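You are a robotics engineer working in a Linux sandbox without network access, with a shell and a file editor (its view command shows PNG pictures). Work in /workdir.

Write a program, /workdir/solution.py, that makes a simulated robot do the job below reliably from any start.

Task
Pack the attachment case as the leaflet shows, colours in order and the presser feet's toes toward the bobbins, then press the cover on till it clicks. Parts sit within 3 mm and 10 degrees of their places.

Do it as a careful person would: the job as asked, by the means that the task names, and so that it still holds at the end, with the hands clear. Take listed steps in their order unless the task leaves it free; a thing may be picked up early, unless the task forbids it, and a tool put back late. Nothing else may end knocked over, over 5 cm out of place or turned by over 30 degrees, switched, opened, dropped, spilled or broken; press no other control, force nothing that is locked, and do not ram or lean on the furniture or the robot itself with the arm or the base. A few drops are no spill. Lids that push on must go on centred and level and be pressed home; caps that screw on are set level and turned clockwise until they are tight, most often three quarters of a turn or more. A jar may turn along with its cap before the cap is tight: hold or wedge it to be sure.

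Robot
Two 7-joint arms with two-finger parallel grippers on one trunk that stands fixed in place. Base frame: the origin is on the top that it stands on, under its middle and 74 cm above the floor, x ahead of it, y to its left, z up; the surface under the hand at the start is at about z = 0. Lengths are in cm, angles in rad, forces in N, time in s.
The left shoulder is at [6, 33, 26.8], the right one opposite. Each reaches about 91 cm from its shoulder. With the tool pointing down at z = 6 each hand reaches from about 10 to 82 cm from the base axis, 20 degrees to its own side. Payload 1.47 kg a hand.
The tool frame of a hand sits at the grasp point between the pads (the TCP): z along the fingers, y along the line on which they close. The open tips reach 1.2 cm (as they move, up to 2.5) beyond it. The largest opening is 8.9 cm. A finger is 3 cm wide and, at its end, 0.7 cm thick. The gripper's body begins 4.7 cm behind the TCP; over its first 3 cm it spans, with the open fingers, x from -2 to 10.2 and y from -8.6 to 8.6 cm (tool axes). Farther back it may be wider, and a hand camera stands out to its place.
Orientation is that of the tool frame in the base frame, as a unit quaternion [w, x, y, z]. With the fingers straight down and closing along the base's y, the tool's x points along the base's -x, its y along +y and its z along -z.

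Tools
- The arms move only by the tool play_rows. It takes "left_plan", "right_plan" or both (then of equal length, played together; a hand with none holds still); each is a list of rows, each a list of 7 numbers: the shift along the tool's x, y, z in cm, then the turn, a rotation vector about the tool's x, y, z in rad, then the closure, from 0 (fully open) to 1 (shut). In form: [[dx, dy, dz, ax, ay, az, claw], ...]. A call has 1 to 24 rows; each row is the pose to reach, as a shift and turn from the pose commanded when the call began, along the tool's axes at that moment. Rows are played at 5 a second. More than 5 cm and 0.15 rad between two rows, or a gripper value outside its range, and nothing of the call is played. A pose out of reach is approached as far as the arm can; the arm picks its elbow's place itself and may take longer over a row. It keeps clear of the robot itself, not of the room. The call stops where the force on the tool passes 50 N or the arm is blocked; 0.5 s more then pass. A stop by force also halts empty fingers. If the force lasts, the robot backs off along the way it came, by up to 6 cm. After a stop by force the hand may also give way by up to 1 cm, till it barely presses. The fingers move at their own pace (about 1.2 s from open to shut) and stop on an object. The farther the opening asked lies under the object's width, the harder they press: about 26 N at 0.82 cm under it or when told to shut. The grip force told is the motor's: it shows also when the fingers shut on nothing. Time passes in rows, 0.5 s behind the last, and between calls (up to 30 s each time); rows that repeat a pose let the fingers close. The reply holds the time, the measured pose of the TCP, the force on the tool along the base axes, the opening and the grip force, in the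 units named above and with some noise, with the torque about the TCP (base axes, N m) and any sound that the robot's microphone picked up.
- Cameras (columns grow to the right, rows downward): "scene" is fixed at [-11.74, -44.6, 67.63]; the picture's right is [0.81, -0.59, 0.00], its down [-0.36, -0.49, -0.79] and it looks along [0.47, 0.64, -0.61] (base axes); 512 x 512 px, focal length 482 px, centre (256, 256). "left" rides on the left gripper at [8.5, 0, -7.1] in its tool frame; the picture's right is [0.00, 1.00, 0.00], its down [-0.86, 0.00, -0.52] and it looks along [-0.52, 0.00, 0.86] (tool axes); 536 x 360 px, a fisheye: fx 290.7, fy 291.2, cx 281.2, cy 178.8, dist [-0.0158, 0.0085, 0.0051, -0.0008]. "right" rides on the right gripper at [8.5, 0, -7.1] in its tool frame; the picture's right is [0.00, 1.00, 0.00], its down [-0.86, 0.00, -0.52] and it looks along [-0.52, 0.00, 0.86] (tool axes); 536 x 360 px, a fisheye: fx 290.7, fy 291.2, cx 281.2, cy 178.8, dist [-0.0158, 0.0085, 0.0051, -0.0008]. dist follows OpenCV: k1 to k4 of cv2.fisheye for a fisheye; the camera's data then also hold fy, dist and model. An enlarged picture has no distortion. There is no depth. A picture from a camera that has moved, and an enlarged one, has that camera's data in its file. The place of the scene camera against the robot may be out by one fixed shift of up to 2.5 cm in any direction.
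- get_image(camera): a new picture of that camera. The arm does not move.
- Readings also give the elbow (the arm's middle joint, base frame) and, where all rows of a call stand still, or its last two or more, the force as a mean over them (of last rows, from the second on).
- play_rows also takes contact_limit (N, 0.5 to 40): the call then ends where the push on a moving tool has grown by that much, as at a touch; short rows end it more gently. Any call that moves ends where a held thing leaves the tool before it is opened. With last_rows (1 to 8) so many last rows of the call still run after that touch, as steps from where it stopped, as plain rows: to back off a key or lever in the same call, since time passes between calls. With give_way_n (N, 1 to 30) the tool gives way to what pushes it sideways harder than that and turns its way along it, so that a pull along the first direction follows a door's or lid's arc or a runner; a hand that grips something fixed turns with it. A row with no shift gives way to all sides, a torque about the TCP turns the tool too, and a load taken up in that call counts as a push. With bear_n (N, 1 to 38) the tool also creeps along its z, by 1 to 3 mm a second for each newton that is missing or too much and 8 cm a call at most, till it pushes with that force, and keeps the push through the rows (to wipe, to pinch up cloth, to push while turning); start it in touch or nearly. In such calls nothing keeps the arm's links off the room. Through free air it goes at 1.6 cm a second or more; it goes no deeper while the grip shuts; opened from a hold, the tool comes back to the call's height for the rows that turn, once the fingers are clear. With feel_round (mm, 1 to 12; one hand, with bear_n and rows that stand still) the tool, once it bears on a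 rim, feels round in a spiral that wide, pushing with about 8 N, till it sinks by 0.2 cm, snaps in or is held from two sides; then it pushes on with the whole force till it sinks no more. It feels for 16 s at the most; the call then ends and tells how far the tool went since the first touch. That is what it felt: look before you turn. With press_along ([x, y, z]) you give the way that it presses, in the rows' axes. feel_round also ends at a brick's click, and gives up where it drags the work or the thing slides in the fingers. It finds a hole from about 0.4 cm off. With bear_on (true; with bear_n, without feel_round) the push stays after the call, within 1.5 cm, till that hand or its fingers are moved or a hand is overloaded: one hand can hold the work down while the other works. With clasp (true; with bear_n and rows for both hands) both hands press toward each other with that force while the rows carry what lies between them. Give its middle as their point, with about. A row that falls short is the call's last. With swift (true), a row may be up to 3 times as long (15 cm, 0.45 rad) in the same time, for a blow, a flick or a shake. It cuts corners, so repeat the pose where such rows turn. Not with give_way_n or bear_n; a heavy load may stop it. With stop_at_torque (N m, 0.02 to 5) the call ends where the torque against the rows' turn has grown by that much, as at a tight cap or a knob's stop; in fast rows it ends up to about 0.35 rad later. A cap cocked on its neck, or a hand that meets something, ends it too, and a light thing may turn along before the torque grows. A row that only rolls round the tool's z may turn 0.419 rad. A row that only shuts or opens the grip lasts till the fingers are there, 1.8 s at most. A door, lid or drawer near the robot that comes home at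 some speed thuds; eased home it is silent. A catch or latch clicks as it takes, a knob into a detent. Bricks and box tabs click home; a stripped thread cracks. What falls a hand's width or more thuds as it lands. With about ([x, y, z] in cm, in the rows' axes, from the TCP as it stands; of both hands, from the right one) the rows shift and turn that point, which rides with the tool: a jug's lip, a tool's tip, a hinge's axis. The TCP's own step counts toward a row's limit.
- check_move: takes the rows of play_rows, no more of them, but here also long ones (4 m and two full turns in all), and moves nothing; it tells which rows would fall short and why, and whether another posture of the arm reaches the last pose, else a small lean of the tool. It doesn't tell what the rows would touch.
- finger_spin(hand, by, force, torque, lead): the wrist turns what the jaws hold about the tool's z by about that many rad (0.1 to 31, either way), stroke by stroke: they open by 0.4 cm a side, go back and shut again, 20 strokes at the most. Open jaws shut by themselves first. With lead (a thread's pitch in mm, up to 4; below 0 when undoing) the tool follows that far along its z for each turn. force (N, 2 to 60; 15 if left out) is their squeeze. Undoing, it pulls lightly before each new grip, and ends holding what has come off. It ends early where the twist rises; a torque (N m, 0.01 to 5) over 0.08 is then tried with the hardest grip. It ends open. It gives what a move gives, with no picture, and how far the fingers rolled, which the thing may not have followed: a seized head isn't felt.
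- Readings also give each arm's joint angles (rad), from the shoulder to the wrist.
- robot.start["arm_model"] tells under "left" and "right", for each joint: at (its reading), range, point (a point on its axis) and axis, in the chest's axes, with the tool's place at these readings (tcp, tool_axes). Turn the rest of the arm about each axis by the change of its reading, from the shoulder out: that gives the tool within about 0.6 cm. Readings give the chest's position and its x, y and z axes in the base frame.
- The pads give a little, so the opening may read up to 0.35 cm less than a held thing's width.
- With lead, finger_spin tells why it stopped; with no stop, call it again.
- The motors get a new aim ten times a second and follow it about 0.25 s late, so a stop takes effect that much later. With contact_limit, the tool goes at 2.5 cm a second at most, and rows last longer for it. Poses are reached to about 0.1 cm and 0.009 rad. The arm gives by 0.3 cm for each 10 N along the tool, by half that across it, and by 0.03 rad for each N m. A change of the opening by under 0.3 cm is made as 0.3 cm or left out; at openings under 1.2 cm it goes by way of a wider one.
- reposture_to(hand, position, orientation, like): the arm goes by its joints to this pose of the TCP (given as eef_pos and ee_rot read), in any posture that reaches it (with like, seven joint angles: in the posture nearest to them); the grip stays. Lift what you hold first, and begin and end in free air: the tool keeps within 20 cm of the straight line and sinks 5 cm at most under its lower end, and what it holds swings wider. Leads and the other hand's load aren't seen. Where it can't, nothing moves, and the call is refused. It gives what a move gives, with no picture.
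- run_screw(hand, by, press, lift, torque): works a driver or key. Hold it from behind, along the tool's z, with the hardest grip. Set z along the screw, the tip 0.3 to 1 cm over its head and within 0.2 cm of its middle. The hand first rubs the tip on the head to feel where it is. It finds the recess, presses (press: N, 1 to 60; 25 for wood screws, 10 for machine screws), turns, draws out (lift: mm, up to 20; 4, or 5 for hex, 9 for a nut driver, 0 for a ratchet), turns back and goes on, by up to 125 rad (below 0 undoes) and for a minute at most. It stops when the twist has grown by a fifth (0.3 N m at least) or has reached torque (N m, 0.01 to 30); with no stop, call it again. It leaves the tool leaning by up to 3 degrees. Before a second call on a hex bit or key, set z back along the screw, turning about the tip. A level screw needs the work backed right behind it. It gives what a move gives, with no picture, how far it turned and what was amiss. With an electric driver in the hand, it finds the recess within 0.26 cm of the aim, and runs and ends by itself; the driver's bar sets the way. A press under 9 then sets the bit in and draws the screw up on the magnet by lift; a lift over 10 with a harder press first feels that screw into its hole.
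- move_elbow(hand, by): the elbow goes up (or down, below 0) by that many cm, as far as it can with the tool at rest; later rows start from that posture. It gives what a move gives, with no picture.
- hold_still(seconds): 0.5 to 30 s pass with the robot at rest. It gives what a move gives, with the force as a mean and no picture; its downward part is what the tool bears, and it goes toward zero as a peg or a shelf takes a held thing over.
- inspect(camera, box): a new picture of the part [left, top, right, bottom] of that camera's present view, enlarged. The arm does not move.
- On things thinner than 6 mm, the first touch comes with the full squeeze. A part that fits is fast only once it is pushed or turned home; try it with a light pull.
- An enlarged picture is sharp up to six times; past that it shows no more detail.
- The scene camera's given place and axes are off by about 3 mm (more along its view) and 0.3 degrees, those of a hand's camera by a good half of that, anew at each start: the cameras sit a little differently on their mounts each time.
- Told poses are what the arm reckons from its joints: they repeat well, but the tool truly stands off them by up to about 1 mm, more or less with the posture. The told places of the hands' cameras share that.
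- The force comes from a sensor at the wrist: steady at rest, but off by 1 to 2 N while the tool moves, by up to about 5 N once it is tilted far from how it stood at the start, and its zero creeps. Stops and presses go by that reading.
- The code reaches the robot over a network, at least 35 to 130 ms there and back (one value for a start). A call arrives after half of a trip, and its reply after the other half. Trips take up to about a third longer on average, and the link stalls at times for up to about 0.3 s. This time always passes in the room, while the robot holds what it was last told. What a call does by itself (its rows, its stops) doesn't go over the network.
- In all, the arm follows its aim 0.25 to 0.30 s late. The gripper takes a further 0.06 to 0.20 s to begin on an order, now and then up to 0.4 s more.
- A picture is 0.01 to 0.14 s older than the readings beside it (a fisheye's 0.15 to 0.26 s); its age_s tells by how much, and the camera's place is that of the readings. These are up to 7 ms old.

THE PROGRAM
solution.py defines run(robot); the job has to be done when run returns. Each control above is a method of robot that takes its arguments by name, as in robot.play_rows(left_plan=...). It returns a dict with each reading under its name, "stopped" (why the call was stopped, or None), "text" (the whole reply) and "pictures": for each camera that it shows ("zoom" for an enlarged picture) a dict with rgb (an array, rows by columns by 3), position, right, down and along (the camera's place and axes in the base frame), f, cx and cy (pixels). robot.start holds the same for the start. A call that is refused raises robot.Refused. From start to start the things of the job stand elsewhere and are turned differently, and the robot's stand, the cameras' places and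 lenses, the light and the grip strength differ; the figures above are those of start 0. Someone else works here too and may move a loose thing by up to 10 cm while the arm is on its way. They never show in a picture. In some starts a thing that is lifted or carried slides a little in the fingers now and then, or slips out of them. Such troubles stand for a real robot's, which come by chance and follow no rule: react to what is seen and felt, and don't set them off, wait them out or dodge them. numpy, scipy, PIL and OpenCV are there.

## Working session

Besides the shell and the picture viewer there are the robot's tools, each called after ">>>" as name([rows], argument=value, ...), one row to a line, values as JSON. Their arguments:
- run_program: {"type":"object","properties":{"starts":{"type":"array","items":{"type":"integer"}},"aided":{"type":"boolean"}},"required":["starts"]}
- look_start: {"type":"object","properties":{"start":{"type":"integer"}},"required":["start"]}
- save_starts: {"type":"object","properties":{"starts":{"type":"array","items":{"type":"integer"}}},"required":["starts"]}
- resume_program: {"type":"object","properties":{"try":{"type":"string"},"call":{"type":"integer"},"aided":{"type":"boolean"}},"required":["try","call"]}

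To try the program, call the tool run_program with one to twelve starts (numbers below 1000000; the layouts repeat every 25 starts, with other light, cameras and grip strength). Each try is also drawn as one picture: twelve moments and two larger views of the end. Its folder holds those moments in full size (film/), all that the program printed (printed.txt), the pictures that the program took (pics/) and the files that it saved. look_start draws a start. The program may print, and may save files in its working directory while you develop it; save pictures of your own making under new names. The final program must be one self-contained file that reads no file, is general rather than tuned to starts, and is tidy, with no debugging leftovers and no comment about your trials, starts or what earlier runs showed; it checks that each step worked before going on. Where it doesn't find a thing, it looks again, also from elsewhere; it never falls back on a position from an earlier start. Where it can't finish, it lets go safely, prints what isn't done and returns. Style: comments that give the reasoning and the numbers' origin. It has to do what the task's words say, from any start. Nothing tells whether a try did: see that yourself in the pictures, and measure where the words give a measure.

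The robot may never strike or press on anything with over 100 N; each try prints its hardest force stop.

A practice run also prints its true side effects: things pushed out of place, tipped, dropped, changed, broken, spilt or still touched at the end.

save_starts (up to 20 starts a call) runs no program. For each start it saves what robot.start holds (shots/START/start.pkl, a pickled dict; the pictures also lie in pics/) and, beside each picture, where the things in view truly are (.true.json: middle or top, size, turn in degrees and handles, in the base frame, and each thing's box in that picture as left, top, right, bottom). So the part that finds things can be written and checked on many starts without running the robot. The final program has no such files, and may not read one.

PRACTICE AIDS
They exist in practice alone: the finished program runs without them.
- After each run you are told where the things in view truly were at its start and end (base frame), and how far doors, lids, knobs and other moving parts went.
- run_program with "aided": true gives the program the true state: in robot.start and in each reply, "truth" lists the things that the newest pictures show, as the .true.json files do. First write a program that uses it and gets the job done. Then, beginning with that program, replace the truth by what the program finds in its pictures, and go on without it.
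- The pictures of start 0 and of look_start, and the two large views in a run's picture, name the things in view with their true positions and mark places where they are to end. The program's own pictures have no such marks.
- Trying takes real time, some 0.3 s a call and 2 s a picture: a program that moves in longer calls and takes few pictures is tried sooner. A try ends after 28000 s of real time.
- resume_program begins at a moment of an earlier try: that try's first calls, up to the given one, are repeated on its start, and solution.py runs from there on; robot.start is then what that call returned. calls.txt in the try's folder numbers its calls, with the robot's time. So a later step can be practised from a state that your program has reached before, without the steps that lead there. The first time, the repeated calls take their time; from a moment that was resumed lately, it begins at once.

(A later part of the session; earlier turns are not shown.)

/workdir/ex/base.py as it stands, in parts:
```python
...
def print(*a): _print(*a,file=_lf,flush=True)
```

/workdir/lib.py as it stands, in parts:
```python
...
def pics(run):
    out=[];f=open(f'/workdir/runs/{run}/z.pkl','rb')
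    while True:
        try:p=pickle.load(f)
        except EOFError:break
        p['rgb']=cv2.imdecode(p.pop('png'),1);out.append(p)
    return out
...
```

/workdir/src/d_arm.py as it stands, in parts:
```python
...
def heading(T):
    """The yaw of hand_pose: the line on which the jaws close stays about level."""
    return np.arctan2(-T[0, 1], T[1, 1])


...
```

```bash
cd /workdir; L=runs/027_start24/log.txt; wc -l $L; grep -v "elbow\|rollout failed\|no route\|speck\|case fit\|held fit\|option.*None\|in seat" $L | cut -c1-210 | sed -n '1,150p'
```

```text
10234 runs/027_start24/log.txt
   9.3 spot case 0.613635 [26.5  8.5]
   9.3 cover fit 0.61 [28.723 37.395 -0.208] [0.015 0.003 2.016]
  45.6 leaflet 0.7660801 [42.668 11.767] -90.84378866134178
  60.5 leaflet 0.77220875 [42.696 11.771] -90.88587557465468
  68.9 leaflet 0.7606189 [42.717 11.835] -90.888929080016
  80.6 leaflet 0.8000202 [42.762 11.863] -90.96972825798684
  89.0 leaflet 0.80719197 [42.765 11.927] -91.0182958411192
  89.0 survey 8 [ -inf -102.] [63.5 40. ] 
   case 1.00 (array([25.93,  8.36,  0.19]), -90) 
   cover 1.00 (array([28.72, 37.39,  0.  ]), 116) 
   red bobbin 0.91 (array([ 39.89, -15.19,   0.01]), 0) 
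   yellow bobbin 0.89 (array([14.82, -4.71,  0.  ]), 0) 
   green bobbin 0.90 (array([37.33,  5.68,  0.  ]), 0) 
   blue bobbin 0.95 (array([ 17.25, -29.36,  -0.  ]), 0) 
   zip foot 0.78 (array([ 32.03, -34.06,   0.  ]), 172) 
   gliding foot 0.64 (array([ 38.05, -21.53,  -0.  ]), -64) 
   hemming foot 0.63 (array([29.3 , -6.59, -0.  ]), -36) 
   bobbin case 0.79 (array([ 26.8 , -23.89,  -0.  ]), 0) 
   bobbin case 0.78 (array([36.19, -9.47,  0.  ]), 76) 
   orange needle pack 0.86 (array([ 23.11, -12.62,  -0.  ]), 61) 
   purple needle pack 0.78 (array([ 7.67, -2.59, -0.01]), 116) 
   oil bottle 0.71 (array([ 25.22, -38.09,   0.  ]), 0) 
   seam guide 0.77 (array([10.46,  6.3 , -0.  ]), 140)
  89.0 clutter 12 (array([  20. , -101.5,    0. ]), array([ 60., -54.,  27.]))
  89.0 == red bobbin [ 39.89 -15.19   0.46]
 108.2 mount 5 [-0.075  0.024 -0.1    0.001 -0.002 -0.002 26.007  8.524 -0.012 -1.572] [0.55  0.804 0.907 0.643 0.582 0.244]
 108.2 option right red bobbin cost 0.5 w 2.10 1.4 lean 0.00 put 0.00 twists -2.05 -1.26 goal [21.4 15.8  1.7] 44
 119.7 pick fit 30 0.85 [0.08  0.113 0.003] -0.0
 125.0 gripped 2.08 [ 0.004 -0.022 -0.037] [-0.2  0.4  0.7]
 125.0 carry 18 top 4.7
 134.9 probe red bobbin short 0.05 side [-0.019  0.042] [ 0.  -0.1  0.5]
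 137.7 == yellow bobbin [14.82 -4.71  0.45]
 141.5 option right yellow bobbin cost 0.5 w 2.10 1.4 lean 0.00 put 0.00 twists 0.30 0.33 goal [21.5 12.4  1.6] 16
 145.7 pick fit 34 0.90 [0.194 0.182 0.011] 0.0
 150.9 gripped 1.92 [0.034 0.023 0.008] [-0.1 -0.2  0.7]
 150.9 carry 11 top 4.6
 159.2 probe yellow bobbin short 0.06 side [-0.043  0.045] [-0.1  0.   0.7]
 162.0 == green bobbin [37.33  5.68  0.45]
 163.6 option right green bobbin cost 3.6 w 2.09 1.4 lean 0.45 put 0.45 twists -0.89 -1.00 goal [ 47.5 -25.5   0. ] 16
 174.6 pick fit 38 0.80 [0.201 0.037 0.013] 0.0
 180.3 gripped 2.0 [-0.034  0.011 -0.059] [-0.4  0.5  1.3]
 180.3 carry 19 top 3.4
 188.5 set down [0.061 0.067 0.019] lean 0.00 fall 0.01
 191.7 == green bobbin [ 47.56 -25.43   0.45]
 193.2 option right green bobbin cost 0.6 w 2.10 1.4 lean 0.00 put 0.00 twists 0.57 0.36 goal [21.5  8.8  1.6] 16
 197.4 pick fit 39 0.87 [-0.047  0.062  0.005] 0.0
 202.9 gripped 1.97 [ 0.004  0.031 -0.011] [-0.1  0.   0.5]
 202.9 carry 22 top 4.6
 214.0 probe green bobbin short 0.05 side [-0.062  0.004] [0.  0.4 0.8]
 216.8 == blue bobbin [ 17.25 -29.36   0.45]
 220.3 option right blue bobbin cost 4.5 w 2.08 1.4 lean 0.50 put -0.50 twists 0.21 -0.00 goal [ 41.5 -30.5   0. ] 19
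 225.1 pick fit 43 0.89 [ 0.02   0.237 -0.002] 0.0
 230.5 gripped 2.05 [0.025 0.018 0.033] [-0.3  0.   0.4]
 230.5 carry 14 top 2.5
 237.9 set down [ 0.108  0.038 -0.001] lean 0.00 fall -0.01
 241.2 == blue bobbin [ 41.61 -30.46   0.45]
 242.8 option right blue bobbin cost 0.6 w 2.10 1.4 lean 0.00 put 0.00 twists -0.52 0.39 goal [21.5  5.2  1.6] 9
 245.5 pick fit 44 0.91 [-0.04  -0.011  0.009] -0.0
 250.7 gripped 2.0 [ 0.007 -0.008  0.013] [0.1 0.1 0.3]
 250.7 carry 22 top 4.6
 262.4 probe blue bobbin short 0.06 side [0.02  0.007] [ 0.  -0.1  0.9]
 265.5 == zip foot [ 32.03 -34.06   1.2 ]
 267.0 option right zip foot cost 0.6 w 1.00 1.4 lean 0.00 put 0.00 twists -0.06 0.40 goal [25.8 16.2  1.2] 19
 273.9 pick fit 48 0.82 [ 0.085  0.272 -0.009] 0.0
 279.2 gripped 1.0 [ 0.009  0.023 -0.015] [0.3 0.1 0.5]
 279.2 carry 24 top 4.2
 289.2 probe zip foot short 0.21 side [-0.013  0.04 ] [-0.1  0.   0.5]
 294.2 probe zip foot short 0.23 side [-0.014 -0.011] [ 0.1 -0.1  0.2]
 299.9 probe zip foot short -0.06 side [0.02  0.012] [-0.3  0.   1.2]
 303.0 == gliding foot [ 38.05 -21.53   1.2 ]
 306.6 option right gliding foot cost 1.0 w 1.00 1.4 lean 0.00 put 0.00 twists 1.70 0.43 goal [25.8 12.6  1.2] 18
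 311.2 pick fit 56 0.83 [0.077 0.189 0.003] -0.0
 316.5 gripped 1.0 [ 0.04  -0.002 -0.045] [0.  0.1 0.7]
 316.5 carry 18 top 4.2
 325.5 probe gliding foot short -0.07 side [ 0.04  -0.011] [0.2 0.  0.8]
 328.5 == hemming foot [29.3  -6.59  1.2 ]
 330.0 option right hemming foot cost 1.0 w 1.00 1.4 lean 0.00 put 0.00 twists 1.69 0.46 goal [25.8  9.   1.3] 10
 333.0 pick fit 60 0.81 [ 0.128  0.145 -0.021] 0.02
 338.7 gripped 1.0 [ 0.043 -0.014 -0.01 ] [-0.2  0.2  0.5]
 338.7 carry 11 top 4.3
 346.2 probe hemming foot short -0.06 side [ 0.062 -0.002] [0.  0.1 1.1]
 349.2 == bobbin case [ 26.8  -23.89   0.79]
 369.4 parked right [ 27.58 -66.66  36.05] -1.0
 372.8 option left bobbin case cost 9.6 w 2.30 1.4 lean 0.00 put 0.00 twists 2.79 -2.03 goal [21.7  1.1  1.2] 12
 377.0 pick fit 65 0.65 [0.038 0.062 0.037] 0.0
 382.9 gripped 2.27 [-0.002  0.025  0.003] [ 0.  -0.1  0. ]
 382.9 MISHAP bobbin case no way was found to carry it
 388.7 set down [ 0.061 -0.022  0.113] lean 0.00 fall 0.11
 391.9 == bobbin case False
 397.1 clutter 12 (array([  20. , -101.5,    0. ]), array([ 60., -54.,  27.]))
 405.1 study bobbin case 2 0.62 at [ 31.171 -17.867   1.242] lean 0.04 lowest 0.50
 405.1 == bobbin case [ 31.17 -17.87   1.24]
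 405.1 MISHAP bobbin case no arm can take it where it lies
 405.1 == bobbin case False
 436.3 parked right [ 27.58 -66.66  36.06] -1.0
 443.2 clutter 12 (array([  20. , -101.5,    0. ]), array([ 60., -54.,  27.]))
 450.9 study bobbin case 2 0.60 at [ 31.189 -17.859   1.254] lean 0.05 lowest 0.51
 450.9 == bobbin case [ 31.19 -17.86   1.25]
 450.9 MISHAP bobbin case no arm can take it where it lies
 450.9 == bobbin case False
 482.1 parked right [ 27.57 -66.66  36.06] -1.0
 493.2 clutter 12 (array([  20. , -101.5,    0. ]), array([ 60., -54.,  27.]))
 500.9 study bobbin case 2 0.62 at [ 31.19  -17.861   1.226] lean 0.04 lowest 0.49
 500.9 == bobbin case [ 31.19 -17.86   1.23]
 500.9 MISHAP bobbin case no arm can take it where it lies
 500.9 == bobbin case False
 532.1 parked right [ 27.58 -66.66  35.93] -1.0
 543.3 clutter 12 (array([  20. , -101.5,    0. ]), array([ 60., -54.,  27.]))
 550.9 study bobbin case 2 0.62 at [ 31.174 -17.853   1.18 ] lean 0.04 lowest 0.44
 550.9 == bobbin case [ 31.17 -17.85   1.18]
 550.9 MISHAP bobbin case no arm can take it where it lies
 550.9 == bobbin case False
 582.1 parked right [ 27.64 -66.68  35.97] -1.0
 589.0 clutter 12 (array([  20. , -101.5,    0. ]), array([ 60., -54.,  27.]))
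 596.6 study bobbin case 2 0.69 at [ 31.17  -17.843   1.167] lean 0.01 lowest 0.47
 596.6 == bobbin case [ 31.17 -17.84   1.17]
 596.6 MISHAP bobbin case no arm can take it where it lies
 596.6 == bobbin case False
 627.8 parked right [ 27.64 -66.67  35.96] -1.0
 638.8 clutter 12 (array([  20. , -101.5,    0. ]), array([ 60., -54.,  27.]))
 646.3 study bobbin case 2 0.65 at [ 31.195 -17.858   1.196] lean 0.02 lowest 0.48
 646.3 == bobbin case [36.19 -9.47  0.79]
 646.3 option left bobbin case cost 0.2 w 2.30 1.4 lean 0.00 put 0.00 twists -0.86 -0.55 goal [25.7  0.9  1.3] 7
 653.0 pick fit 93 0.67 [0.19  0.345 0.034] -3.12
 658.9 gripped 2.27 [-0.022 -0.037 -0.021] [ 0.1  0.1 -0.3]
 658.9 carry 9 top 4.2
 665.6 probe bobbin case short -0.02 side [-0.03  -0.026] [ 0.2  0.  -0.1]
 668.6 == orange needle pack [ 23.11 -12.62   0.75]
 668.6 option right orange needle pack cost 2.0 w 4.80 1.4 lean 0.45 put 0.45 twists 1.79 2.03 goal [ 37. -27.   0.] 41
 696.2 pick fit 97 0.93 [ 0.17   0.185 -0.022] -0.0
 701.7 gripped 4.81 [-0.021  0.004 -0.04 ] [ 0.2 -0.2  0.2]
 701.7 carry 13 top 2.9
 708.8 set down [ 0.019  0.025 -0.017] lean 0.00 fall -0.02
 712.0 == orange needle pack [ 37.02 -26.97   0.75]
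 718.3 option right orange needle pack cost 0.3 w 4.80 1.4 lean 0.00 put -0.00 twists 2.00 2.00 goal [ 45. -27.   0.] 7
 720.7 pick fit 98 0.76 [-0.019 -0.01  -0.034] -0.0
 726.3 gripped 4.81 [-0.003  0.011  0.044] [-0.3 -0.1  0.9]
 726.3 carry 8 top 2.1
 731.1 set down [ 0.041  0.007 -0.004] lean 0.00 fall -0.01
 734.4 == orange needle pack [ 45.04 -26.99   0.75]
 740.9 option right orange needle pack cost 0.3 w 4.80 1.4 lean 0.00 put -0.00 twists 2.00 2.00 goal [ 45. -35.   0.] 6
 743.1 pick fit 99 0.79 [-0.009  0.014 -0.021] 3.14
 748.4 gripped 4.81 [0.045 0.003 0.046] [-0.1  0.1  1. ]
 748.4 carry 8 top 2.0
 753.3 set down [ 0.088 -0.033 -0.011] lean 0.00 fall -0.02
 756.5 == orange needle pack [ 45.09 -35.03   0.75]
 763.8 option right orange needle pack cost 0.3 w 4.80 1.4 lean 0.00 put -0.00 twists 2.00 2.00 goal [ 37.5 -37.5   0. ] 6
 766.0 pick fit 100 0.74 [-0.063  0.052 -0.037] -0.0
 771.4 gripped 4.81 [ 0.021  0.004 -0.02 ] [-0.1  0.1  1.1]
 771.4 carry 8 top 2.1
```

```bash
cd /workdir && cat v/shift1.txt | cut -c1-200
```

```text
11 0 (36, 13.5) ok t 329 cpu 13 steps 17 max 3 drops 0 puts 2 failopt 0 parks 5 j3 1.1 top 7.2 mis 0 
23 0 (26, -11.5) ok t 403 cpu 20 steps 20 max 2 drops 0 puts 5 failopt 2 parks 8 j3 0.8 top 7.1 mis 0 
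20 0 (41, -6.5) ok t 249 cpu 7 steps 15 max 2 drops 0 puts 0 failopt 0 parks 2 j3 0.7 top 7.2 mis 0 
7 0 (41, -1.5) BAD ['cover', 'gliding foot'] t 382 cpu 22 steps 24 max 12 drops 0 puts 0 failopt 0 parks 6 j3 0.9 top 6.8 mis 6 
6 0 (41, -6.5) ok t 317 cpu 19 steps 17 max 2 drops 0 puts 2 failopt 14 parks 5 j3 1.0 top 7.1 mis 0 
10 0 (36, 3.5) ok t 299 cpu 31 steps 17 max 2 drops 0 puts 2 failopt 46 parks 5 j3 0.8 top 7.2 mis 0 
18 0 (41, 3.5) ok t 295 cpu 15 steps 17 max 2 drops 0 puts 2 failopt 11 parks 3 j3 0.8 top 7.3 mis 0 
3 0 (31, 23.5) ok t 334 cpu 29 steps 17 max 2 drops 0 puts 2 failopt 32 parks 5 j3 0.9 top 7.3 mis 0 
6 0 (26, 13.5) ok t 325 cpu 17 steps 18 max 2 drops 0 puts 3 failopt 11 parks 4 j3 0.7 top 7.1 mis 0 
12 0 (26, 23.5) ok t 293 cpu 7 steps 15 max 2 drops 0 puts 0 failopt 0 parks 3 j3 0.7 top 7.4 mis 0 
18 0 (41, -16.5) ok t 317 cpu 10 steps 17 max 2 drops 0 puts 2 failopt 0 parks 4 j3 1.0 top 6.8 mis 0 
18 0 (31, 3.5) ok t 384 cpu 20 steps 19 max 2 drops 0 puts 4 failopt 13 parks 6 j3 0.8 top 7.2 mis 0 
4 0 (31, 23.5) ok t 318 cpu 13 steps 18 max 2 drops 0 puts 3 failopt 0 parks 3 j3 0.9 top 7.0 mis 0 
10 0 (36, -6.5) ok t 330 cpu 23 steps 18 max 2 drops 0 puts 3 failopt 16 parks 5 j3 0.8 top 7.2 mis 0 
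2 0 (31, 8.5) ok t 327 cpu 22 steps 17 max 2 drops 0 puts 2 failopt 6 parks 7 j3 0.9 top 7.1 mis 0 
11 0 (41, -1.5) ok t 277 cpu 10 steps 16 max 2 drops 0 puts 1 failopt 0 parks 2 j3 1.1 top 7.2 mis 0 
15 0 (41, 23.5) ok t 283 cpu 8 steps 15 max 2 drops 0 puts 0 failopt 0 parks 4 j3 0.8 top 7.2 mis 0 
13 0 (41, 3.5) ok t 282 cpu 8 steps 15 max 2 drops 0 puts 0 failopt 0 parks 5 j3 0.9 top 7.3 mis 0 
16 0 (41, 18.5) ok t 290 cpu 8 steps 15 max 2 drops 0 puts 0 failopt 0 parks 4 j3 0.8 top 7.3 mis 0 
5 0 (36, 18.5) ok t 297 cpu 9 steps 15 max 2 drops 0 puts 0 failopt 0 parks 4 j3 0.8 top 7.0 mis 0 
6 0 (31, 18.5) ok t 293 cpu 11 steps 16 max 2 drops 0 puts 1 failopt 0 parks 3 j3 0.9 top 7.1 mis 0 
14 0 (36, 13.5) ok t 293 cpu 10 steps 15 max 2 drops 0 puts 0 failopt 0 parks 4 j3 0.8 top 7.3 mis 0 
12 0 (41, 13.5) ok t 298 cpu 10 steps 15 max 2 drops 0 puts 0 failopt 0 parks 6 j3 0.8 top 7.4 mis 0 
18 0 (41, 18.5) ok t 340 cpu 12 steps 16 max 2 drops 0 puts 1 failopt 1 parks 6 j3 0.8 top 7.3 mis 0 
4 0 (36, 18.5) ok t 308 cpu 15 steps 18 max 2 drops 0 puts 3 failopt 0 parks 3 j3 0.8 top 7.0 mis 0 
8 0 (26, 3.5) ok t 318 cpu 16 steps 17 max 3 drops 0 puts 2 failopt 2 parks 5 j3 1.0 top 10.6 mis 0 
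16 0 (41, 18.5) ok t 290 cpu 8 steps 15 max 2 drops 0 puts 0 failopt 0 parks 4 j3 0.8 top 7.3 mis 0 
15 0 (31, 23.5) ok t 318 cpu 28 steps 16 max 2 drops 0 puts 1 failopt 24 parks 5 j3 0.8 top 7.2 mis 0 
0 0 (41, 8.5) ok t 270 cpu 7 steps 15 max 2 drops 0 puts 0 failopt 0 parks 3 j3 0.8 top 7.0 mis 0 
6 0 (36, -1.5) ok t 330 cpu 17 steps 17 max 2 drops 0 puts 2 failopt 1 parks 5 j3 0.8 top 7.1 mis 0 
20 0 (41, -6.5) ok t 249 cpu 6 steps 15 max 2 drops 0 puts 0 failopt 0 parks 2 j3 0.7 top 7.2 mis 0 
15 0 (41, 18.5) ok t 299 cpu 9 steps 15 max 2 drops 0 puts 0 failopt 0 parks 5 j3 0.8 top 7.2 mis 0 
24 0 (41, 23.5) ok t 234 cpu 7 steps 15 max 2 drops 0 puts 0 failopt 0 parks 2 j3 0.8 top 7.3 mis 0 
8 0 (41, 18.5) ok t 327 cpu 10 steps 15 max 2 drops 0 puts 0 failopt 0 parks 8 j3 0.8 top 7.2 mis 0 
10 0 (36, 8.5) ok t 282 cpu 9 steps 16 max 3 drops 0 puts 1 failopt 0 parks 5 j3 0.8 top 7.2 mis 0 
16 0 (31, 23.5) ok t 288 cpu 8 steps 15 max 2 drops 0 puts 0 failopt 0 parks 3 j3 0.9 top 7.3 mis 0 
6 0 (26, 13.5) ok t 325 cpu 19 steps 18 max 2 drops 0 puts 3 failopt 11 parks 4 j3 0.7 top 7.1 mis 0 
19 0 (41, -11.5) ok t 266 cpu 9 steps 16 max 2 drops 0 puts 1 failopt 0 parks 2 j3 0.8 top 7.1 mis 0 
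21 0 (41, -6.5) ok t 292 cpu 9 steps 16 max 2 drops 0 puts 1 failopt 0 parks 4 j3 0.7 top 7.1 mis 0 
1 0 (41, 18.5) ok t 360 cpu 11 steps 16 max 2 drops 0 puts 1 failopt 0 parks 8 j3 0.8 top 7.1 mis 0 
9 0 (41, -6.5) ok t 318 cpu 18 steps 16 max 2 drops 0 puts 1 failopt 16 parks 6 j3 1.0 top 7.4 mis 0 
0 0 (36, 13.5) ok t 274 cpu 8 steps 15 max 2 drops 0 puts 0 failopt 0 parks 3 j3 0.9 top 7.2 mis 0 
4 0 (36, -1.5) ok t 316 cpu 14 steps 18 max 2 drops 0 puts 3 failopt 0 parks 5 j3 0.8 top 8.0 mis 0 
12 0 (26, 8.5) ok t 316 cpu 9 steps 16 max 2 drops 0 puts 1 failopt 0 parks 4 j3 0.9 top 7.4 mis 0 
6 0 (36, -1.5) ok t 330 cpu 16 steps 17 max 2 drops 0 puts 2 failopt 1 parks 5 j3 0.8 top 7.1 mis 0 
15 0 (41, -1.5) ok t 280 cpu 8 steps 15 max 2 drops 0 puts 0 failopt 0 parks 4 j3 1.0 top 7.1 mis 0 
0 0 (36, 3.5) ok t 305 cpu 9 steps 15 max 2 drops 0 puts 0 failopt 0 parks 7 j3 0.9 top 7.2 mis 0 
22 0 (41, -6.5) ok t 282 cpu 10 steps 16 max 2 drops 0 puts 1 failopt 1 parks 3 j3 0.9 top 7.3 mis 0 
6 0 (31, 23.5) ok t 347 cpu 13 steps 17 max 2 drops 0 puts 2 failopt 0 parks 5 j3 0.8 top 7.1 mis 0 
13 0 (41, -11.5) ok t 303 cpu 9 steps 16 max 2 drops 0 puts 1 failopt 0 parks 4 j3 0.9 top 7.3 mis 0 
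18 0 (41, -16.5) ok t 317 cpu 10 steps 17 max 2 drops 0 puts 2 failopt 0 parks 4 j3 1.0 top 6.8 mis 0 
6 0 (41, 13.5) ok t 314 cpu 10 steps 16 max 2 drops 0 puts 1 failopt 0 parks 5 j3 0.8 top 7.1 mis 0 
4 0 (36, 13.5) ok t 315 cpu 13 steps 18 max 2 drops 0 puts 3 failopt 0 parks 3 j3 1.0 top 7.1 mis 0 
5 0 (36, 3.5) ok t 337 cpu 12 steps 17 max 3 drops 0 puts 2 failopt 0 parks 7 j3 0.8 top 7.0 mis 0 
20 0 (36, 13.5) ok t 321 cpu 9 steps 16 max 3 drops 0 puts 1 failopt 0 parks 6 j3 0.9 top 7.2 mis 0 
14 0 (31, -6.5) ok t 328 cpu 10 steps 16 max 2 drops 0 puts 1 failopt 1 parks 6 j3 0.9 top 7.3 mis 0 
11 0 (36, -1.5) ok t 339 cpu 10 steps 16 max 2 drops 0 puts 1 failopt 0 parks 6 j3 1.0 top 7.2 mis 0 
4 0 (31, 13.5) ok t 306 cpu 14 steps 18 max 2 drops 0 puts 3 failopt 0 parks 3 j3 0.8 top 7.1 mis 0 
7 0 (41, 8.5) ok t 302 cpu 11 steps 16 max 2 drops 0 puts 1 failopt 0 parks 5 j3 0.8 top 7.2 mis 0 
3 0 (41, 18.5) ok t 284 cpu 8 steps 15 max 2 drops 0 puts 0 failopt 0 parks 4 j3 0.8 top 7.1 mis 0 
17 0 (41, 13.5) ok t 295 cpu 8 steps 15 max 2 drops 0 puts 0 failopt 0 parks 5 j3 0.8 top 7.1 mis 0 
14 0 (31, 23.5) ok t 339 cpu 22 steps 17 max 2 drops 0 puts 2 failopt 13 parks 9 j3 1.1 top 7.3 mis 0 {'stand'}
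24 0 (36, -1.5) ok t 288 cpu 9 steps 16 max 2 drops 0 puts 1 failopt 0 parks 3 j3 0.9 top 7.3 mis 0 
12 0 (36, -16.5) ok t 290 cpu 22 steps 16 max 2 drops 0 puts 1 failopt 32 parks 3 j3 0.9 top 7.4 mis 0 
2 0 (31, 8.5) ok t 327 cpu 21 steps 17 max 2 drops 0 puts 2 failopt 6 parks 7 j3 0.9 top 7.1 mis 0 
22 0 (36, -6.5) ok t 301 cpu 15 steps 17 max 2 drops 0 puts 2 failopt 1 parks 3 j3 0.6 top 7.3 mis 0 
19 0 (41, -6.5) ok t 301 cpu 17 steps 16 max 2 drops 0 puts 1 failopt 13 parks 3 j3 0.9 top 7.1 mis 0 
22 0 (41, 18.5) ok t 296 cpu 9 steps 15 max 2 drops 0 puts 0 failopt 0 parks 4 j3 0.8 top 7.0 mis 0 
13 0 (41, -11.5) ok t 303 cpu 10 steps 16 max 2 drops 0 puts 1 failopt 0 parks 4 j3 0.9 top 7.3 mis 0 
2 0 (41, 3.5) ok t 293 cpu 8 steps 15 max 2 drops 0 puts 0 failopt 0 parks 5 j3 0.8 top 7.1 mis 0 
```

```bash
cd /workdir && for s in 12 6 9; do grep " survey " runs/027_start$s/log.txt; done; L=runs/027_start24/log.txt; awk '/ survey /{exit} {print}' $L | grep -v "speck" | cut -c1-190 | awk '/rollout failed/{n++; if(n%10!=1) next} {print}' | head -70; python - <<'E'
from lib import *
for p in pics('027_start24')[:30]:
    if p.get('model')=='fisheye': print(p['n'],p['arm'],p['T'][:3,3].round(1),'yaw %.2f'%heading(p['T']),p['time'])
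E
```

```text
  79.0 survey 6 [ -inf -97.5] [63.5 77.5] 
  85.6 survey 8 [ -inf -101.] [63.5 73.5] 
  93.5 survey 8 [  -inf -107.5] [63.5 68. ] 
   9.3 spot case 0.613635 [26.5  8.5]
   9.3 case fit 3 0.83 [25.928  8.359  0.191] [-0.003  0.001  0.004]
   9.3 cover fit 0.61 [28.723 37.395 -0.208] [0.015 0.003 2.016]
  23.4 elbow right 1.09 0.00 [-0.841 -0.571  0.435] [-0.227 -0.501  0.   ] [-0.002  0.001 -0.017]
  31.6 elbow right 1.43 0.00 [ 0.363 -0.717 -0.377] [-0.188 -0.648 -0.014] [ 0.039  0.013 -0.028]
  33.0 rollout failed ('room', array([-11. ,  25.3,  33.8]), array([6.3, 7. , 7. ]))
  33.0 no route left [46.2 -2.9 36. ] [34. 23. 36.] [ 0.764  0.091  0.024  1.6   -0.147  1.309  0.815]
  33.0 rollout failed ('room', array([-12.7,  25.3,  33.8]), array([6.3, 7. , 7. ]))
  33.0 no route left [46.2 -2.9 36. ] [34. 23. 36.] [ 0.764  0.091  0.024  1.6   -0.147  1.309  0.815]
  33.0 rollout failed ('room', array([-4. , 25.3, 33.8]), array([6.3, 7. , 7. ]))
  33.0 no route left [46.2 -2.9 36. ] [34. 23. 36.] [ 0.764  0.091  0.024  1.6   -0.147  1.309  0.815]
  33.0 rollout failed ('room', array([-4. , 25.3, 33.8]), array([6.3, 7. , 7. ]))
  33.0 no route left [46.2 -2.9 36. ] [50. 24. 36.] [ 0.764  0.091  0.024  1.6   -0.147  1.309  0.815]
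  33.0 rollout failed ('room', array([-2.7, 25.3, 33.8]), array([6.3, 7. , 7. ]))
  33.0 no route left [46.2 -2.9 36. ] [50. 24. 36.] [ 0.764  0.091  0.024  1.6   -0.147  1.309  0.815]
  33.0 rollout failed ('room', array([ 1.4, 25.3, 33.8]), array([6.3, 7. , 7. ]))
  33.0 no route left [46.2 -2.9 36. ] [50. 24. 36.] [ 0.764  0.091  0.024  1.6   -0.147  1.309  0.815]
  39.1 rollout failed ('room', array([-11. ,  25.3,  18.3]), array([6.3, 7. , 7. ]))
  39.1 no route left [46.2 -2.9 36. ] [34. 23. 36.] [ 0.764  0.091  0.024  1.6   -0.147  1.309  0.815]
  39.1 rollout failed ('room', array([-12.7,  25.3,  18.3]), array([6.3, 7. , 7. ]))
  39.1 no route left [46.2 -2.9 36. ] [34. 23. 36.] [ 0.764  0.091  0.024  1.6   -0.147  1.309  0.815]
  39.1 rollout failed ('room', array([-4. , 25.3, 18.3]), array([6.3, 7. , 7. ]))
  39.1 no route left [46.2 -2.9 36. ] [34. 23. 36.] [ 0.764  0.091  0.024  1.6   -0.147  1.309  0.815]
  39.1 rollout failed ('room', array([-4. , 25.3, 18.3]), array([6.3, 7. , 7. ]))
  39.1 no route left [46.2 -2.9 36. ] [50. 24. 36.] [ 0.764  0.091  0.024  1.6   -0.147  1.309  0.815]
  39.1 rollout failed ('room', array([-2.7, 25.3, 18.3]), array([6.3, 7. , 7. ]))
  39.1 no route left [46.2 -2.9 36. ] [50. 24. 36.] [ 0.764  0.091  0.024  1.6   -0.147  1.309  0.815]
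  39.1 rollout failed ('room', array([ 1.4, 25.3, 18.3]), array([6.3, 7. , 7. ]))
  39.1 no route left [46.2 -2.9 36. ] [50. 24. 36.] [ 0.764  0.091  0.024  1.6   -0.147  1.309  0.815]
  42.1 elbow right 1.14 0.00 [ 0.019 -0.894  0.25 ] [ 0.447 -0.852 -0.007] [ 0.039 -0.015 -0.045]
  45.6 leaflet 0.7660801 [42.668 11.767] -90.84378866134178
  45.6 rollout failed ('room', array([-11. ,  25.3,  10.3,  26.4]), array([6.3, 7. , 7. , 7. ]))
  45.6 no route left [46.2 -2.9 36. ] [34. 23. 36.] [ 0.764  0.091  0.024  1.6   -0.147  1.309  0.815]
  45.6 rollout failed ('room', array([-12.7,  25.3,  10.3,  26.4]), array([6.3, 7. , 7. , 7. ]))
  45.6 no route left [46.2 -2.9 36. ] [34. 23. 36.] [ 0.764  0.091  0.024  1.6   -0.147  1.309  0.815]
  45.6 rollout failed ('room', array([-4. , 25.3, 10.3, 26.4]), array([6.3, 7. , 7. , 7. ]))
  45.6 no route left [46.2 -2.9 36. ] [34. 23. 36.] [ 0.764  0.091  0.024  1.6   -0.147  1.309  0.815]
  45.6 rollout failed ('room', array([-4. , 25.3, 10.3, 25.4]), array([6.3, 7. , 7. , 7. ]))
  45.6 no route left [46.2 -2.9 36. ] [50. 24. 36.] [ 0.764  0.091  0.024  1.6   -0.147  1.309  0.815]
  45.6 rollout failed ('room', array([-2.7, 25.3, 10.3, 24. ]), array([6.3, 7. , 7. , 7. ]))
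  45.6 no route left [46.2 -2.9 36. ] [50. 24. 36.] [ 0.764  0.091  0.024  1.6   -0.147  1.309  0.815]
  45.6 rollout failed ('room', array([ 1.4, 25.3, 10.3, 24. ]), array([6.3, 7. , 7. , 7. ]))
  45.6 no route left [46.2 -2.9 36. ] [50. 24. 36.] [ 0.764  0.091  0.024  1.6   -0.147  1.309  0.815]
  50.2 elbow right 1.18 0.00 [-0.079 -0.574  0.452] [ 0.557 -0.497  0.002] [-0.024 -0.014 -0.028]
  55.0 elbow right 1.51 0.00 [ 0.953 -0.897 -0.286] [ 0.44  -0.846  0.01 ] [-0.03   0.005 -0.022]
  58.3 elbow right 1.32 0.00 [ 0.693 -0.902 -0.267] [ 0.244 -0.855  0.   ] [-0.01  -0.029 -0.02 ]
  60.5 leaflet 0.77220875 [42.696 11.771] -90.88587557465468
  60.5 rollout failed ('room', array([-11. ,  25.3,  18. ,  26.4]), array([6.3, 7. , 7. , 7. ]))
  60.5 no route left [46.2 -2.9 36. ] [34. 23. 36.] [ 0.764  0.091  0.024  1.6   -0.147  1.309  0.815]
  60.5 rollout failed ('room', array([-12.7,  25.3,  18. ,  26.4]), array([6.3, 7. , 7. , 7. ]))
  60.5 no route left [46.2 -2.9 36. ] [34. 23. 36.] [ 0.764  0.091  0.024  1.6   -0.147  1.309  0.815]
  60.5 rollout failed ('room', array([-4. , 25.3, 18. , 26.4]), array([6.3, 7. , 7. , 7. ]))
  60.5 no route left [46.2 -2.9 36. ] [34. 23. 36.] [ 0.764  0.091  0.024  1.6   -0.147  1.309  0.815]
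  60.5 rollout failed ('room', array([-4. , 25.3, 18. , 25.4]), array([6.3, 7. , 7. , 7. ]))
  60.5 no route left [46.2 -2.9 36. ] [50. 24. 36.] [ 0.764  0.091  0.024  1.6   -0.147  1.309  0.815]
  60.5 rollout failed ('room', array([-2.7, 25.3, 18. , 24. ]), array([6.3, 7. , 7. , 7. ]))
  60.5 no route left [46.2 -2.9 36. ] [50. 24. 36.] [ 0.764  0.091  0.024  1.6   -0.147  1.309  0.815]
  60.5 rollout failed ('room', array([ 1.4, 25.3, 18. , 24. ]), array([6.3, 7. , 7. , 7. ]))
  60.5 no route left [46.2 -2.9 36. ] [50. 24. 36.] [ 0.764  0.091  0.024  1.6   -0.147  1.309  0.815]
  64.2 elbow right 0.85 0.00 [ 0.546 -0.707 -0.291] [ 0.106 -0.665 -0.002] [ 0.015  0.03  -0.011]
  64.2 rollout failed ('room', array([23.9, 25.3, -1.7, 28. ]), array([7., 7., 7., 7.]))
  64.2 no route right [ 34. -23.  36.] [44. -4. 36.] [ 0.106 -0.665 -0.002  2.278  0.298  1.501 -1.484]
  64.2 rollout failed ('room', array([19.5, 25.3, -2.8, 25.9]), array([7., 7., 7., 7.]))
  64.2 no route right [ 34. -23.  36.] [44. -4. 36.] [ 0.106 -0.665 -0.002  2.278  0.298  1.501 -1.484]
  64.2 rollout failed ('room', array([19.5, 25.3, -1.9, 25.8]), array([7., 7., 7., 7.]))
  64.2 no route right [ 34. -23.  36.] [44. -4. 36.] [ 0.106 -0.665 -0.002  2.278  0.298  1.501 -1.484]
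  64.2 rollout failed ('room', array([ 1.3, 25.3, 18. , 26.4]), array([6.3, 7. , 7. , 7. ]))
  64.2 no route left [46.2 -2.9 36. ] [44.  4. 36.] [ 0.764  0.091  0.024  1.6   -0.147  1.309  0.815]
  64.2 rollout failed ('room', array([ 0.6, 25.3, 18. , 25.9]), array([6.3, 7. , 7. , 7. ]))
  64.2 no route left [46.2 -2.9 36. ] [44.  4. 36.] [ 0.764  0.091  0.024  1.6   -0.147  1.309  0.815]
0 left [46.2 -3.  25.8] yaw -0.00 0.0
1 right [ 38.  -40.4  30.7] yaw -0.00 0.0
2 left [46.2 -2.9 36. ] yaw 3.14 9.3
16 right [ 38.  -40.5  36. ] yaw 3.14 33.0
19 right [ 34. -23.  36.] yaw 3.14 39.1
20 right [ 34. -23.  36.] yaw 1.57 45.6
21 right [ 34. -23.  36.] yaw -1.57 60.5
22 left [44.  4. 36.] yaw -1.57 68.9
23 right [24. -8. 36.] yaw -3.14 80.6
24 right [24. -8. 36.] yaw 1.57 89.0
```

```bash
cd /workdir && L=runs/027_start6/log.txt; grep -v "elbow\|rollout failed\|no route\|speck\|case fit\|option.*None" $L | cut -c1-210 | awk '/== yellow/{p=1} p' | sed -n '1,50p'; echo ...; grep -v "elbow\|rollout failed\|no route\|speck\|option.*None\|in seat" $L | cut -c1-250 | awk '/== cover/{p=1} p' | sed -n '1,60p'
```

```text
 170.7 == yellow bobbin [ 42.72 -11.69   0.46]
 173.2 option left yellow bobbin cost 3.9 w 2.10 1.4 lean 0.00 put 0.00 twists -1.21 -1.17 goal [21.5 12.4  1.6] 18
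 177.7 pick fit 37 0.90 [ 0.273 -0.261  0.016] -0.0
 182.5 gripped 1.26 [-0.015  0.015  0.005] [0.2 0.3 0.4]
 185.7 MISHAP yellow bobbin the jaws did not close on it as they should
 185.7 == yellow bobbin False
 188.5 clutter 8 (array([  20. , -100.5,    0. ]), array([ 44., -54.,  27.]))
 198.8 study yellow bobbin 2 0.91 at [ 36.021 -13.17    0.424] lean 0.01 lowest -0.04
 198.8 == yellow bobbin [ 36.02 -13.17   0.45]
 198.8 option left yellow bobbin cost 1.0 w 2.10 1.4 lean 0.00 put 0.00 twists -1.36 -0.64 goal [21.5 12.4  1.6] 6
 202.0 pick fit 43 0.91 [ 0.004 -0.02   0.022] 0.0
 207.2 gripped 2.04 [ 0.022  0.038 -0.024] [0.3 0.1 0.5]
 207.2 carry 15 top 4.5
 211.1 held fit 45 0.90 [ 0.119 -0.017 -0.11 ] [-0.001  0.004  0.   ]
 214.6 probe yellow bobbin short 0.77 side [-0.028  0.001] [0.3 0.4 0.3]
 216.0 held fit 47 0.91 [ 0.121 -0.017 -0.112] [-0.001  0.005  0.   ]
 219.5 probe yellow bobbin short 0.65 side [ 0.016 -0.018] [-0.1  0.   0.4]
 220.9 held fit 49 0.90 [ 0.116 -0.017 -0.106] [-0.001  0.005  0.   ]
 224.4 probe yellow bobbin short 0.76 side [ 0.007 -0.065] [ 0.3 -0.1  0.7]
 225.8 held fit 51 0.89 [ 0.118 -0.017 -0.108] [-0.001  0.006  0.   ]
 230.8 probe yellow bobbin short 0.08 side [-0.012  0.055] [0.2 0.3 0.6]
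 233.7 in seat yellow bobbin 52 1.01 0.08
 233.7 == green bobbin [ 40.54 -19.6    0.46]
 235.5 option left green bobbin cost 0.9 w 2.10 1.4 lean 0.00 put 0.00 twists -0.58 -0.57 goal [21.5  8.8  1.6] 19
 240.2 pick fit 53 0.82 [ 0.237 -0.186 -0.002] -0.0
 246.0 gripped 2.0 [-0.019 -0.057 -0.032] [0.4 0.2 0.6]
 246.0 carry 17 top 4.6
 250.3 held fit 55 0.89 [-0.004 -0.023 -0.006] [ 0.    -0.005 -0.   ]
 255.4 probe green bobbin short -0.04 side [ 0.009 -0.021] [0.5 0.2 0.6]
 258.4 in seat green bobbin 56 0.94 0.03
 258.4 == blue bobbin [ 47.18 -14.21   0.46]
 268.1 parked left [39.14 55.55 36.11] 0.6
 288.3 mount 5 [-0.04   0.12   0.163  0.001 -0.002 -0.001 26.021  8.482  0.006 -1.572] [0.8   1.09  0.357 0.459 0.386 0.432]
 288.3 option right blue bobbin cost 6.3 w 2.09 1.4 lean 0.50 put -0.50 twists -1.99 -2.00 goal [ 47.  -24.5   0. ] 17
 292.9 pick fit 62 0.89 [ 0.265 -0.257  0.014] -0.0
 298.1 gripped 2.0 [ 0.072 -0.053 -0.012] [-0.1 -0.1 -0.1]
 298.1 carry 9 top 2.5
 304.5 set down [-0.01  -0.056  0.011] lean 0.00 fall 0.01
 307.6 == blue bobbin [ 46.99 -24.56   0.45]
 309.3 option right blue bobbin cost 0.9 w 2.10 1.4 lean 0.00 put 0.00 twists -0.43 0.38 goal [21.5  5.2  1.6] 17
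 313.6 pick fit 63 0.91 [0.047 0.016 0.027] 0.0
 318.7 gripped 1.92 [ 0.002 -0.033 -0.009] [-0.4 -0.2 -0.2]
 318.7 carry 20 top 4.5
 321.7 right STOP stopped in row 13 (right hand): the held thing left the tool; the commanded pose is now the measured one HEARD None at [ 28.19 -13.2    5.8 ] gap 1.33 F [-0.3  0.   0. ]
 321.7 DROP blue bobbin [ 28.191 -13.196   3.507] 1.33
 323.3 MISHAP blue bobbin it slipped out of the fingers
 323.3 == blue bobbin False
 327.1 clutter 8 (array([  20. , -100.5,    0. ]), array([ 44., -54.,  27.]))
 338.6 study blue bobbin 2 0.92 at [ 32.081 -17.731   2.039] lean 0.02 lowest 1.56
 338.6 == blue bobbin [ 32.08 -17.73   2.04]
...
 649.7 == cover [27.47 43.5   3.5 ]
 660.9 case fit 118 0.74 [25.996  8.549  0.01 ] [ 0.  0. -0.]
 660.9 == cover [27.47 43.5   3.5 ]
 660.9 option left cover cost 1.0 w 1.60 1.4 lean 0.00 put 0.00 twists -0.44 -0.69 goal [26.   8.5  1. ] 14
 669.7 cover fit 0.83 [27.25  43.945 -0.134] [-0.004  0.003 -3.133]
 674.7 gripped 1.59 [-0.002 -0.01  -0.029] [0.4 0.7 0.7]
 674.7 carry 19 top 7.3
 677.1 left STOP stopped in row 9 (left hand): the held thing left the tool; the commanded pose is now the measured one HEARD None at [26.78 31.61 11.99] gap 0.78 F [0.1 0.3 0.4]
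 677.1 DROP cover [26.775 31.648  7.526] 0.78
 678.7 MISHAP cover it slipped out of the fingers
 678.7 == cover False
 690.0 study cover [120, 121] 0.76 (array([27.143, 37.958, -0.085]), array([ 0.007, -0.003,  1.   ]), np.float64(2.790485154028547))
 690.0 == cover [27.17 37.95  3.42]
 699.0 case fit 122 0.74 [25.966  8.549  0.012] [0. 0. 0.]
 699.0 == cover [27.17 37.95  3.42]
 702.7 option left cover cost 1.5 w 1.60 1.4 lean 0.01 put 0.00 twists -0.58 -0.68 goal [26.   8.5  1. ] 12
 710.0 cover fit 0.82 [27.189 37.876 -0.078] [0.01  0.007 2.79 ]
 715.0 gripped 1.59 [-0.001 -0.006  0.017] [0.4 0.2 0.7]
 715.0 carry 16 top 7.4
 719.1 case fit 124 0.59 [26.005  8.543  0.011] [0.    0.    0.002]
 719.1 held fit 124 0.73 [-0.002 -0.023 -0.002] [ 0.005  0.005 -0.001]
 724.8 probe cover short 0.07 side [ 0.017 -0.018] [0.2 0.  0.9]
 728.1 left STOP stopped in row 14 (left hand): the force on the tool changed by as much as was asked; the commanded pose now lies on the row's line, as far along as the tool got HEARD snap at [25.98  8.45  8.83] gap 1.59 F [-0.3  1.   1.2]
 728.1 press 28 [25.98  8.45  8.83] [-0.3  1.   1.2] snap stopped in row 14 (left hand): the force on the tool changed by as much as was asked; the commanded pose now lies on the row's line, as far along as the tool got
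 740.0 parked left [39.  55.6 36. ] 0.6
```

```bash
cd /workdir && L=runs/027_start9/log.txt; grep -v "rollout failed\|no route\|speck\|option.*None\|in seat" $L | cut -c1-250 | awk '/== cover/{p=1} p' | sed -n '1,60p'; for s in 12 6 9 24; do grep -c REFUSED runs/027_start$s/log.txt; grep "STOP" runs/027_start$s/log.txt | grep -v "as was asked" | cut -c1-250; done; cat runs/027_start*/log.txt | grep " elbow " | python -c "
import sys,re,numpy as np
E=[];S=[]
for l in sys.stdin:
    v=re.findall(r'\[([^\]]*)\]',l); E.append([float(x) for x in v[-1].split()]); S.append([float(x) for x in l.split()[3:5]])
E=np.array(E);S=np.array(S);print(len(E),E.std(0),abs(E).max(0),S.max(0))"
```

```text
 619.8 == cover [28.44 28.83  3.5 ]
 625.6 case fit 94 0.70 [25.992  3.507  0.018] [ 0.    -0.     0.002]
 625.6 == cover [28.44 28.83  3.5 ]
 625.6 option right cover cost 2.6 w 1.60 1.4 lean 0.00 put 0.00 twists 1.61 0.50 goal [26.   3.5  1. ] 10
 630.8 cover fit 0.72 [28.066 29.031 -0.02 ] [ 0.002 -0.001  2.841]
 636.5 gripped 1.6 [ 0.002  0.016 -0.025] [-0.1  0.1  0.9]
 636.5 carry 15 top 7.4
 640.5 case fit 96 0.48 [25.929  3.466  0.009] [-0.     0.     0.002]
 640.5 held fit 96 0.64 [-0.12   0.004  0.   ] [-0.004 -0.001  0.001]
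 646.8 probe cover short 0.12 side [0.044 0.085] [-0.2  0.6  1.2]
 650.4 press 28 [25.97  3.69  9.05] [-0.1  0.2  1.6]  stopped in row 15 (right hand): the force on the tool changed by as much as was asked; the commanded pose now lies on the row's line, as far along as the tool got
 655.1 right STOP None HEARD snap at [25.97  3.77  8.61] gap 1.6 F [ -8.8 -11.7  33.8]
 656.0 press 40 [25.97  3.77  8.61] [ -8.8 -11.8  33.8] snap None
 659.6 MISHAP cover the arm fell short of its goal
 662.6 clutter 8 (array([  20. , -106.5,    0. ]), array([ 44., -59.,  27.]))
 662.6 == cover [25.93  3.47  4.51]
 662.6 option right cover cost 0.4 w 1.60 1.4 lean 0.00 put 0.00 twists 0.50 1.00 goal [ 37. -33.   0.] 4
 665.7 cover fit 0.77 [25.962  3.543  0.967] [-0.002 -0.006  1.574]
 671.2 gripped 1.6 [ 0.013 -0.002  0.032] [0.  0.  0.8]
 674.5 press 28 [25.92  3.54  8.87] [-0.5 -0.6  1.5] snap stopped in row 13 (right hand): the force on the tool changed by as much as was asked; the commanded pose now lies on the row's line, as far along as the tool got
 683.3 elbow right 1.35 0.00 [ 0.318 -1.038 -0.25 ] [-0.038 -0.998 -0.002] [-0.001  0.014 -0.032]
 689.4 elbow right 0.21 0.01 [-0.517 -0.291 -0.408] [-0.915 -0.264 -0.075] [-0.025 -0.011  0.012]
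 689.4 parked right [ 27.52 -66.69  36.  ] -1.0
0
 191.9 right STOP stopped in row 7 (right hand): the held thing left the tool; the commanded pose is now the measured one HEARD None at [ 35.48 -23.6    5.13] gap 1.24 F [ 0.2 -0.1  0. ]
1
 321.7 right STOP stopped in row 13 (right hand): the held thing left the tool; the commanded pose is now the measured one HEARD None at [ 28.19 -13.2    5.8 ] gap 1.33 F [-0.3  0.   0. ]
 677.1 left STOP stopped in row 9 (left hand): the held thing left the tool; the commanded pose is now the measured one HEARD None at [26.78 31.61 11.99] gap 0.78 F [0.1 0.3 0.4]
0
 655.1 right STOP None HEARD snap at [25.97  3.77  8.61] gap 1.6 F [ -8.8 -11.7  33.8]
0
122 [0.01704175 0.01533945 0.01941389] [0.06  0.047 0.053] [2.14 0.25]
```

```bash
cd /workdir && ls runs/027_start9; grep -n "" runs/027_start9/calls.txt | tail -32 | cut -c1-260; grep -h "press " runs/02[0-7]*/log.txt | cut -c1-90
```

```text
calls.txt
film
film.png
log.txt
pics
printed.txt
solution.py
z.pkl
399:399 632.1 s play_rows
400:400 634.6 s play_rows
401:401 636.5 s play_rows
402:402 640.5 s play_rows
403:403 640.6 s inspect
404:404 642.4 s play_rows
405:405 644.0 s play_rows
406:406 646.8 s play_rows
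407:407 650.4 s play_rows
408:408 655.1 s play_rows
409:409 656.0 s play_rows
410:410 658.1 s play_rows
411:411 659.6 s play_rows
412:412 660.7 s play_rows
413:413 660.9 s check_move
414:414 662.6 s play_rows
415:415 662.7 s get_image
416:416 664.0 s check_move
417:417 665.7 s play_rows
418:418 665.8 s inspect
419:419 667.0 s play_rows
420:420 669.3 s play_rows
421:421 671.2 s play_rows
422:422 674.5 s play_rows
423:423 676.2 s play_rows
424:424 677.7 s play_rows
425:425 678.0 s check_move
426:426 682.0 s play_rows
427:427 683.3 s reposture_to
428:428 687.0 s play_rows
429:429 688.2 s reposture_to
430:430 689.4 s reposture_to
 605.6 press 30 [35.98 23.56  8.81] [-3.8 -3.1 -0.9] snap stopped in row 13 (left hand): t
 558.6 press 30 [ 36.02 -17.13   8.98] [0.5 0.6 0.2]  stopped in row 17 (right hand): the 
 562.5 press 46 [ 36.   -17.15   8.98] [-0.6 -0.4  1.3]  stopped in row 17 (right hand): t
 566.9 press None [ 36.02 -17.12   8.98] [-1.   0.   2.3]  stopped in row 18 (right hand):
 577.3 press 30 [ 36.08 -17.24   8.98] [-2.   1.7  1.2]  stopped in row 13 (right hand): t
 581.1 press 46 [ 36.09 -17.28   8.97] [-0.8 -0.2  0.7]  stopped in row 16 (right hand): t
 585.6 press None [ 36.1  -17.26   8.96] [-1.   0.   1.1]  stopped in row 18 (right hand):
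 627.2 press 30 [ 36.1  -17.6    8.97] [-1.   0.2  0.5]  stopped in row 16 (right hand): t
 631.2 press 46 [ 36.1  -17.62   8.96] [-1.3  0.2  0.7]  stopped in row 17 (right hand): t
 635.7 press None [ 36.11 -17.64   8.94] [-1.8  0.4  2. ]  stopped in row 18 (right hand):
 647.0 press 30 [ 36.12 -17.77   8.98] [-0.9 -0.4  0.5]  stopped in row 13 (right hand): t
 650.7 press 46 [ 36.12 -17.76   8.97] [-1.5  0.1  1.3]  stopped in row 16 (right hand): t
 655.2 press None [ 36.14 -17.74   8.95] [-1.3  0.8  1. ]  stopped in row 18 (right hand):
 673.5 press 30 [ 36.07 -17.08   8.97] [-0.4  0.   0.5]  stopped in row 13 (right hand): t
 677.5 press 46 [ 36.07 -17.08   8.96] [-0.8 -0.2  0.9]  stopped in row 17 (right hand): t
 681.7 press None [ 36.13 -17.04   8.93] [-16.7 -10.6  43.4]  None
 730.5 press 30 [ 36.13 -17.93   8.94] [-0.3  0.2  0.3]  stopped in row 17 (right hand): t
 734.4 press 46 [ 36.14 -17.93   8.93] [-0.9  0.7  0.8]  stopped in row 17 (right hand): t
 738.8 press None [ 36.16 -17.95   8.93] [-1.2  0.7  0.9]  stopped in row 18 (right hand):
 763.0 press 30 [ 36.1  -17.94   8.96] [-1.3  0.3  1.8]  stopped in row 16 (right hand): t
 767.0 press 46 [ 36.11 -17.95   8.94] [-0.9  0.9  1. ]  stopped in row 17 (right hand): t
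 771.4 press None [ 36.12 -17.95   8.93] [-1.4  0.8  0.8]  stopped in row 18 (right hand):
 877.6 press 30 [ 36.12 -17.57   8.97] [-0.7 -0.1  0.8]  stopped in row 17 (right hand): t
 881.6 press 46 [ 36.15 -17.54   8.96] [-1.3  0.4  0.7]  stopped in row 17 (right hand): t
 885.8 press None [ 36.17 -17.57   8.94] [-18.6  -8.6  44.1]  None
 920.7 press 30 [ 36.13 -17.71   8.98] [-0.9  0.   1. ]  stopped in row 16 (right hand): t
 924.7 press 46 [ 36.16 -17.69   8.97] [0.1 0.8 0.2]  stopped in row 17 (right hand): the 
 929.1 press None [ 36.18 -17.69   8.96] [-0.8  0.4  0.9]  stopped in row 18 (right hand):
 488.9 press 30 [31.01 18.5   8.62] [-0.7  0.   0.6] snap stopped in row 15 (left hand): t
 613.9 press 28 [25.99 23.57  8.88] [-1.   0.1  1. ] snap stopped in row 11 (left hand): t
 626.2 press 28 [ 35.99 -16.46   8.67] [-3.3  1.7 -0.8] snap stopped in row 19 (right hand
 454.0 press 28 [ 35.89 -16.53   8.64] [-1.6  0.1 -1.1] snap stopped in row 17 (right hand
 646.4 press 28 [ 30.98 -11.51   8.9 ] [-1.6  0.1  1.7] snap stopped in row 15 (right hand
 553.7 press 28 [25.99 13.62  8.86] [ 0.7  1.5 -1.4] snap stopped in row 14 (right hand): 
 728.1 press 28 [25.98  8.45  8.83] [-0.3  1.   1.2] snap stopped in row 14 (left hand): t
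 650.4 press 28 [25.97  3.69  9.05] [-0.1  0.2  1.6]  stopped in row 15 (right hand): the 
 656.0 press 40 [25.97  3.77  8.61] [ -8.8 -11.8  33.8] snap None
 674.5 press 28 [25.92  3.54  8.87] [-0.5 -0.6  1.5] snap stopped in row 13 (right hand): 
```

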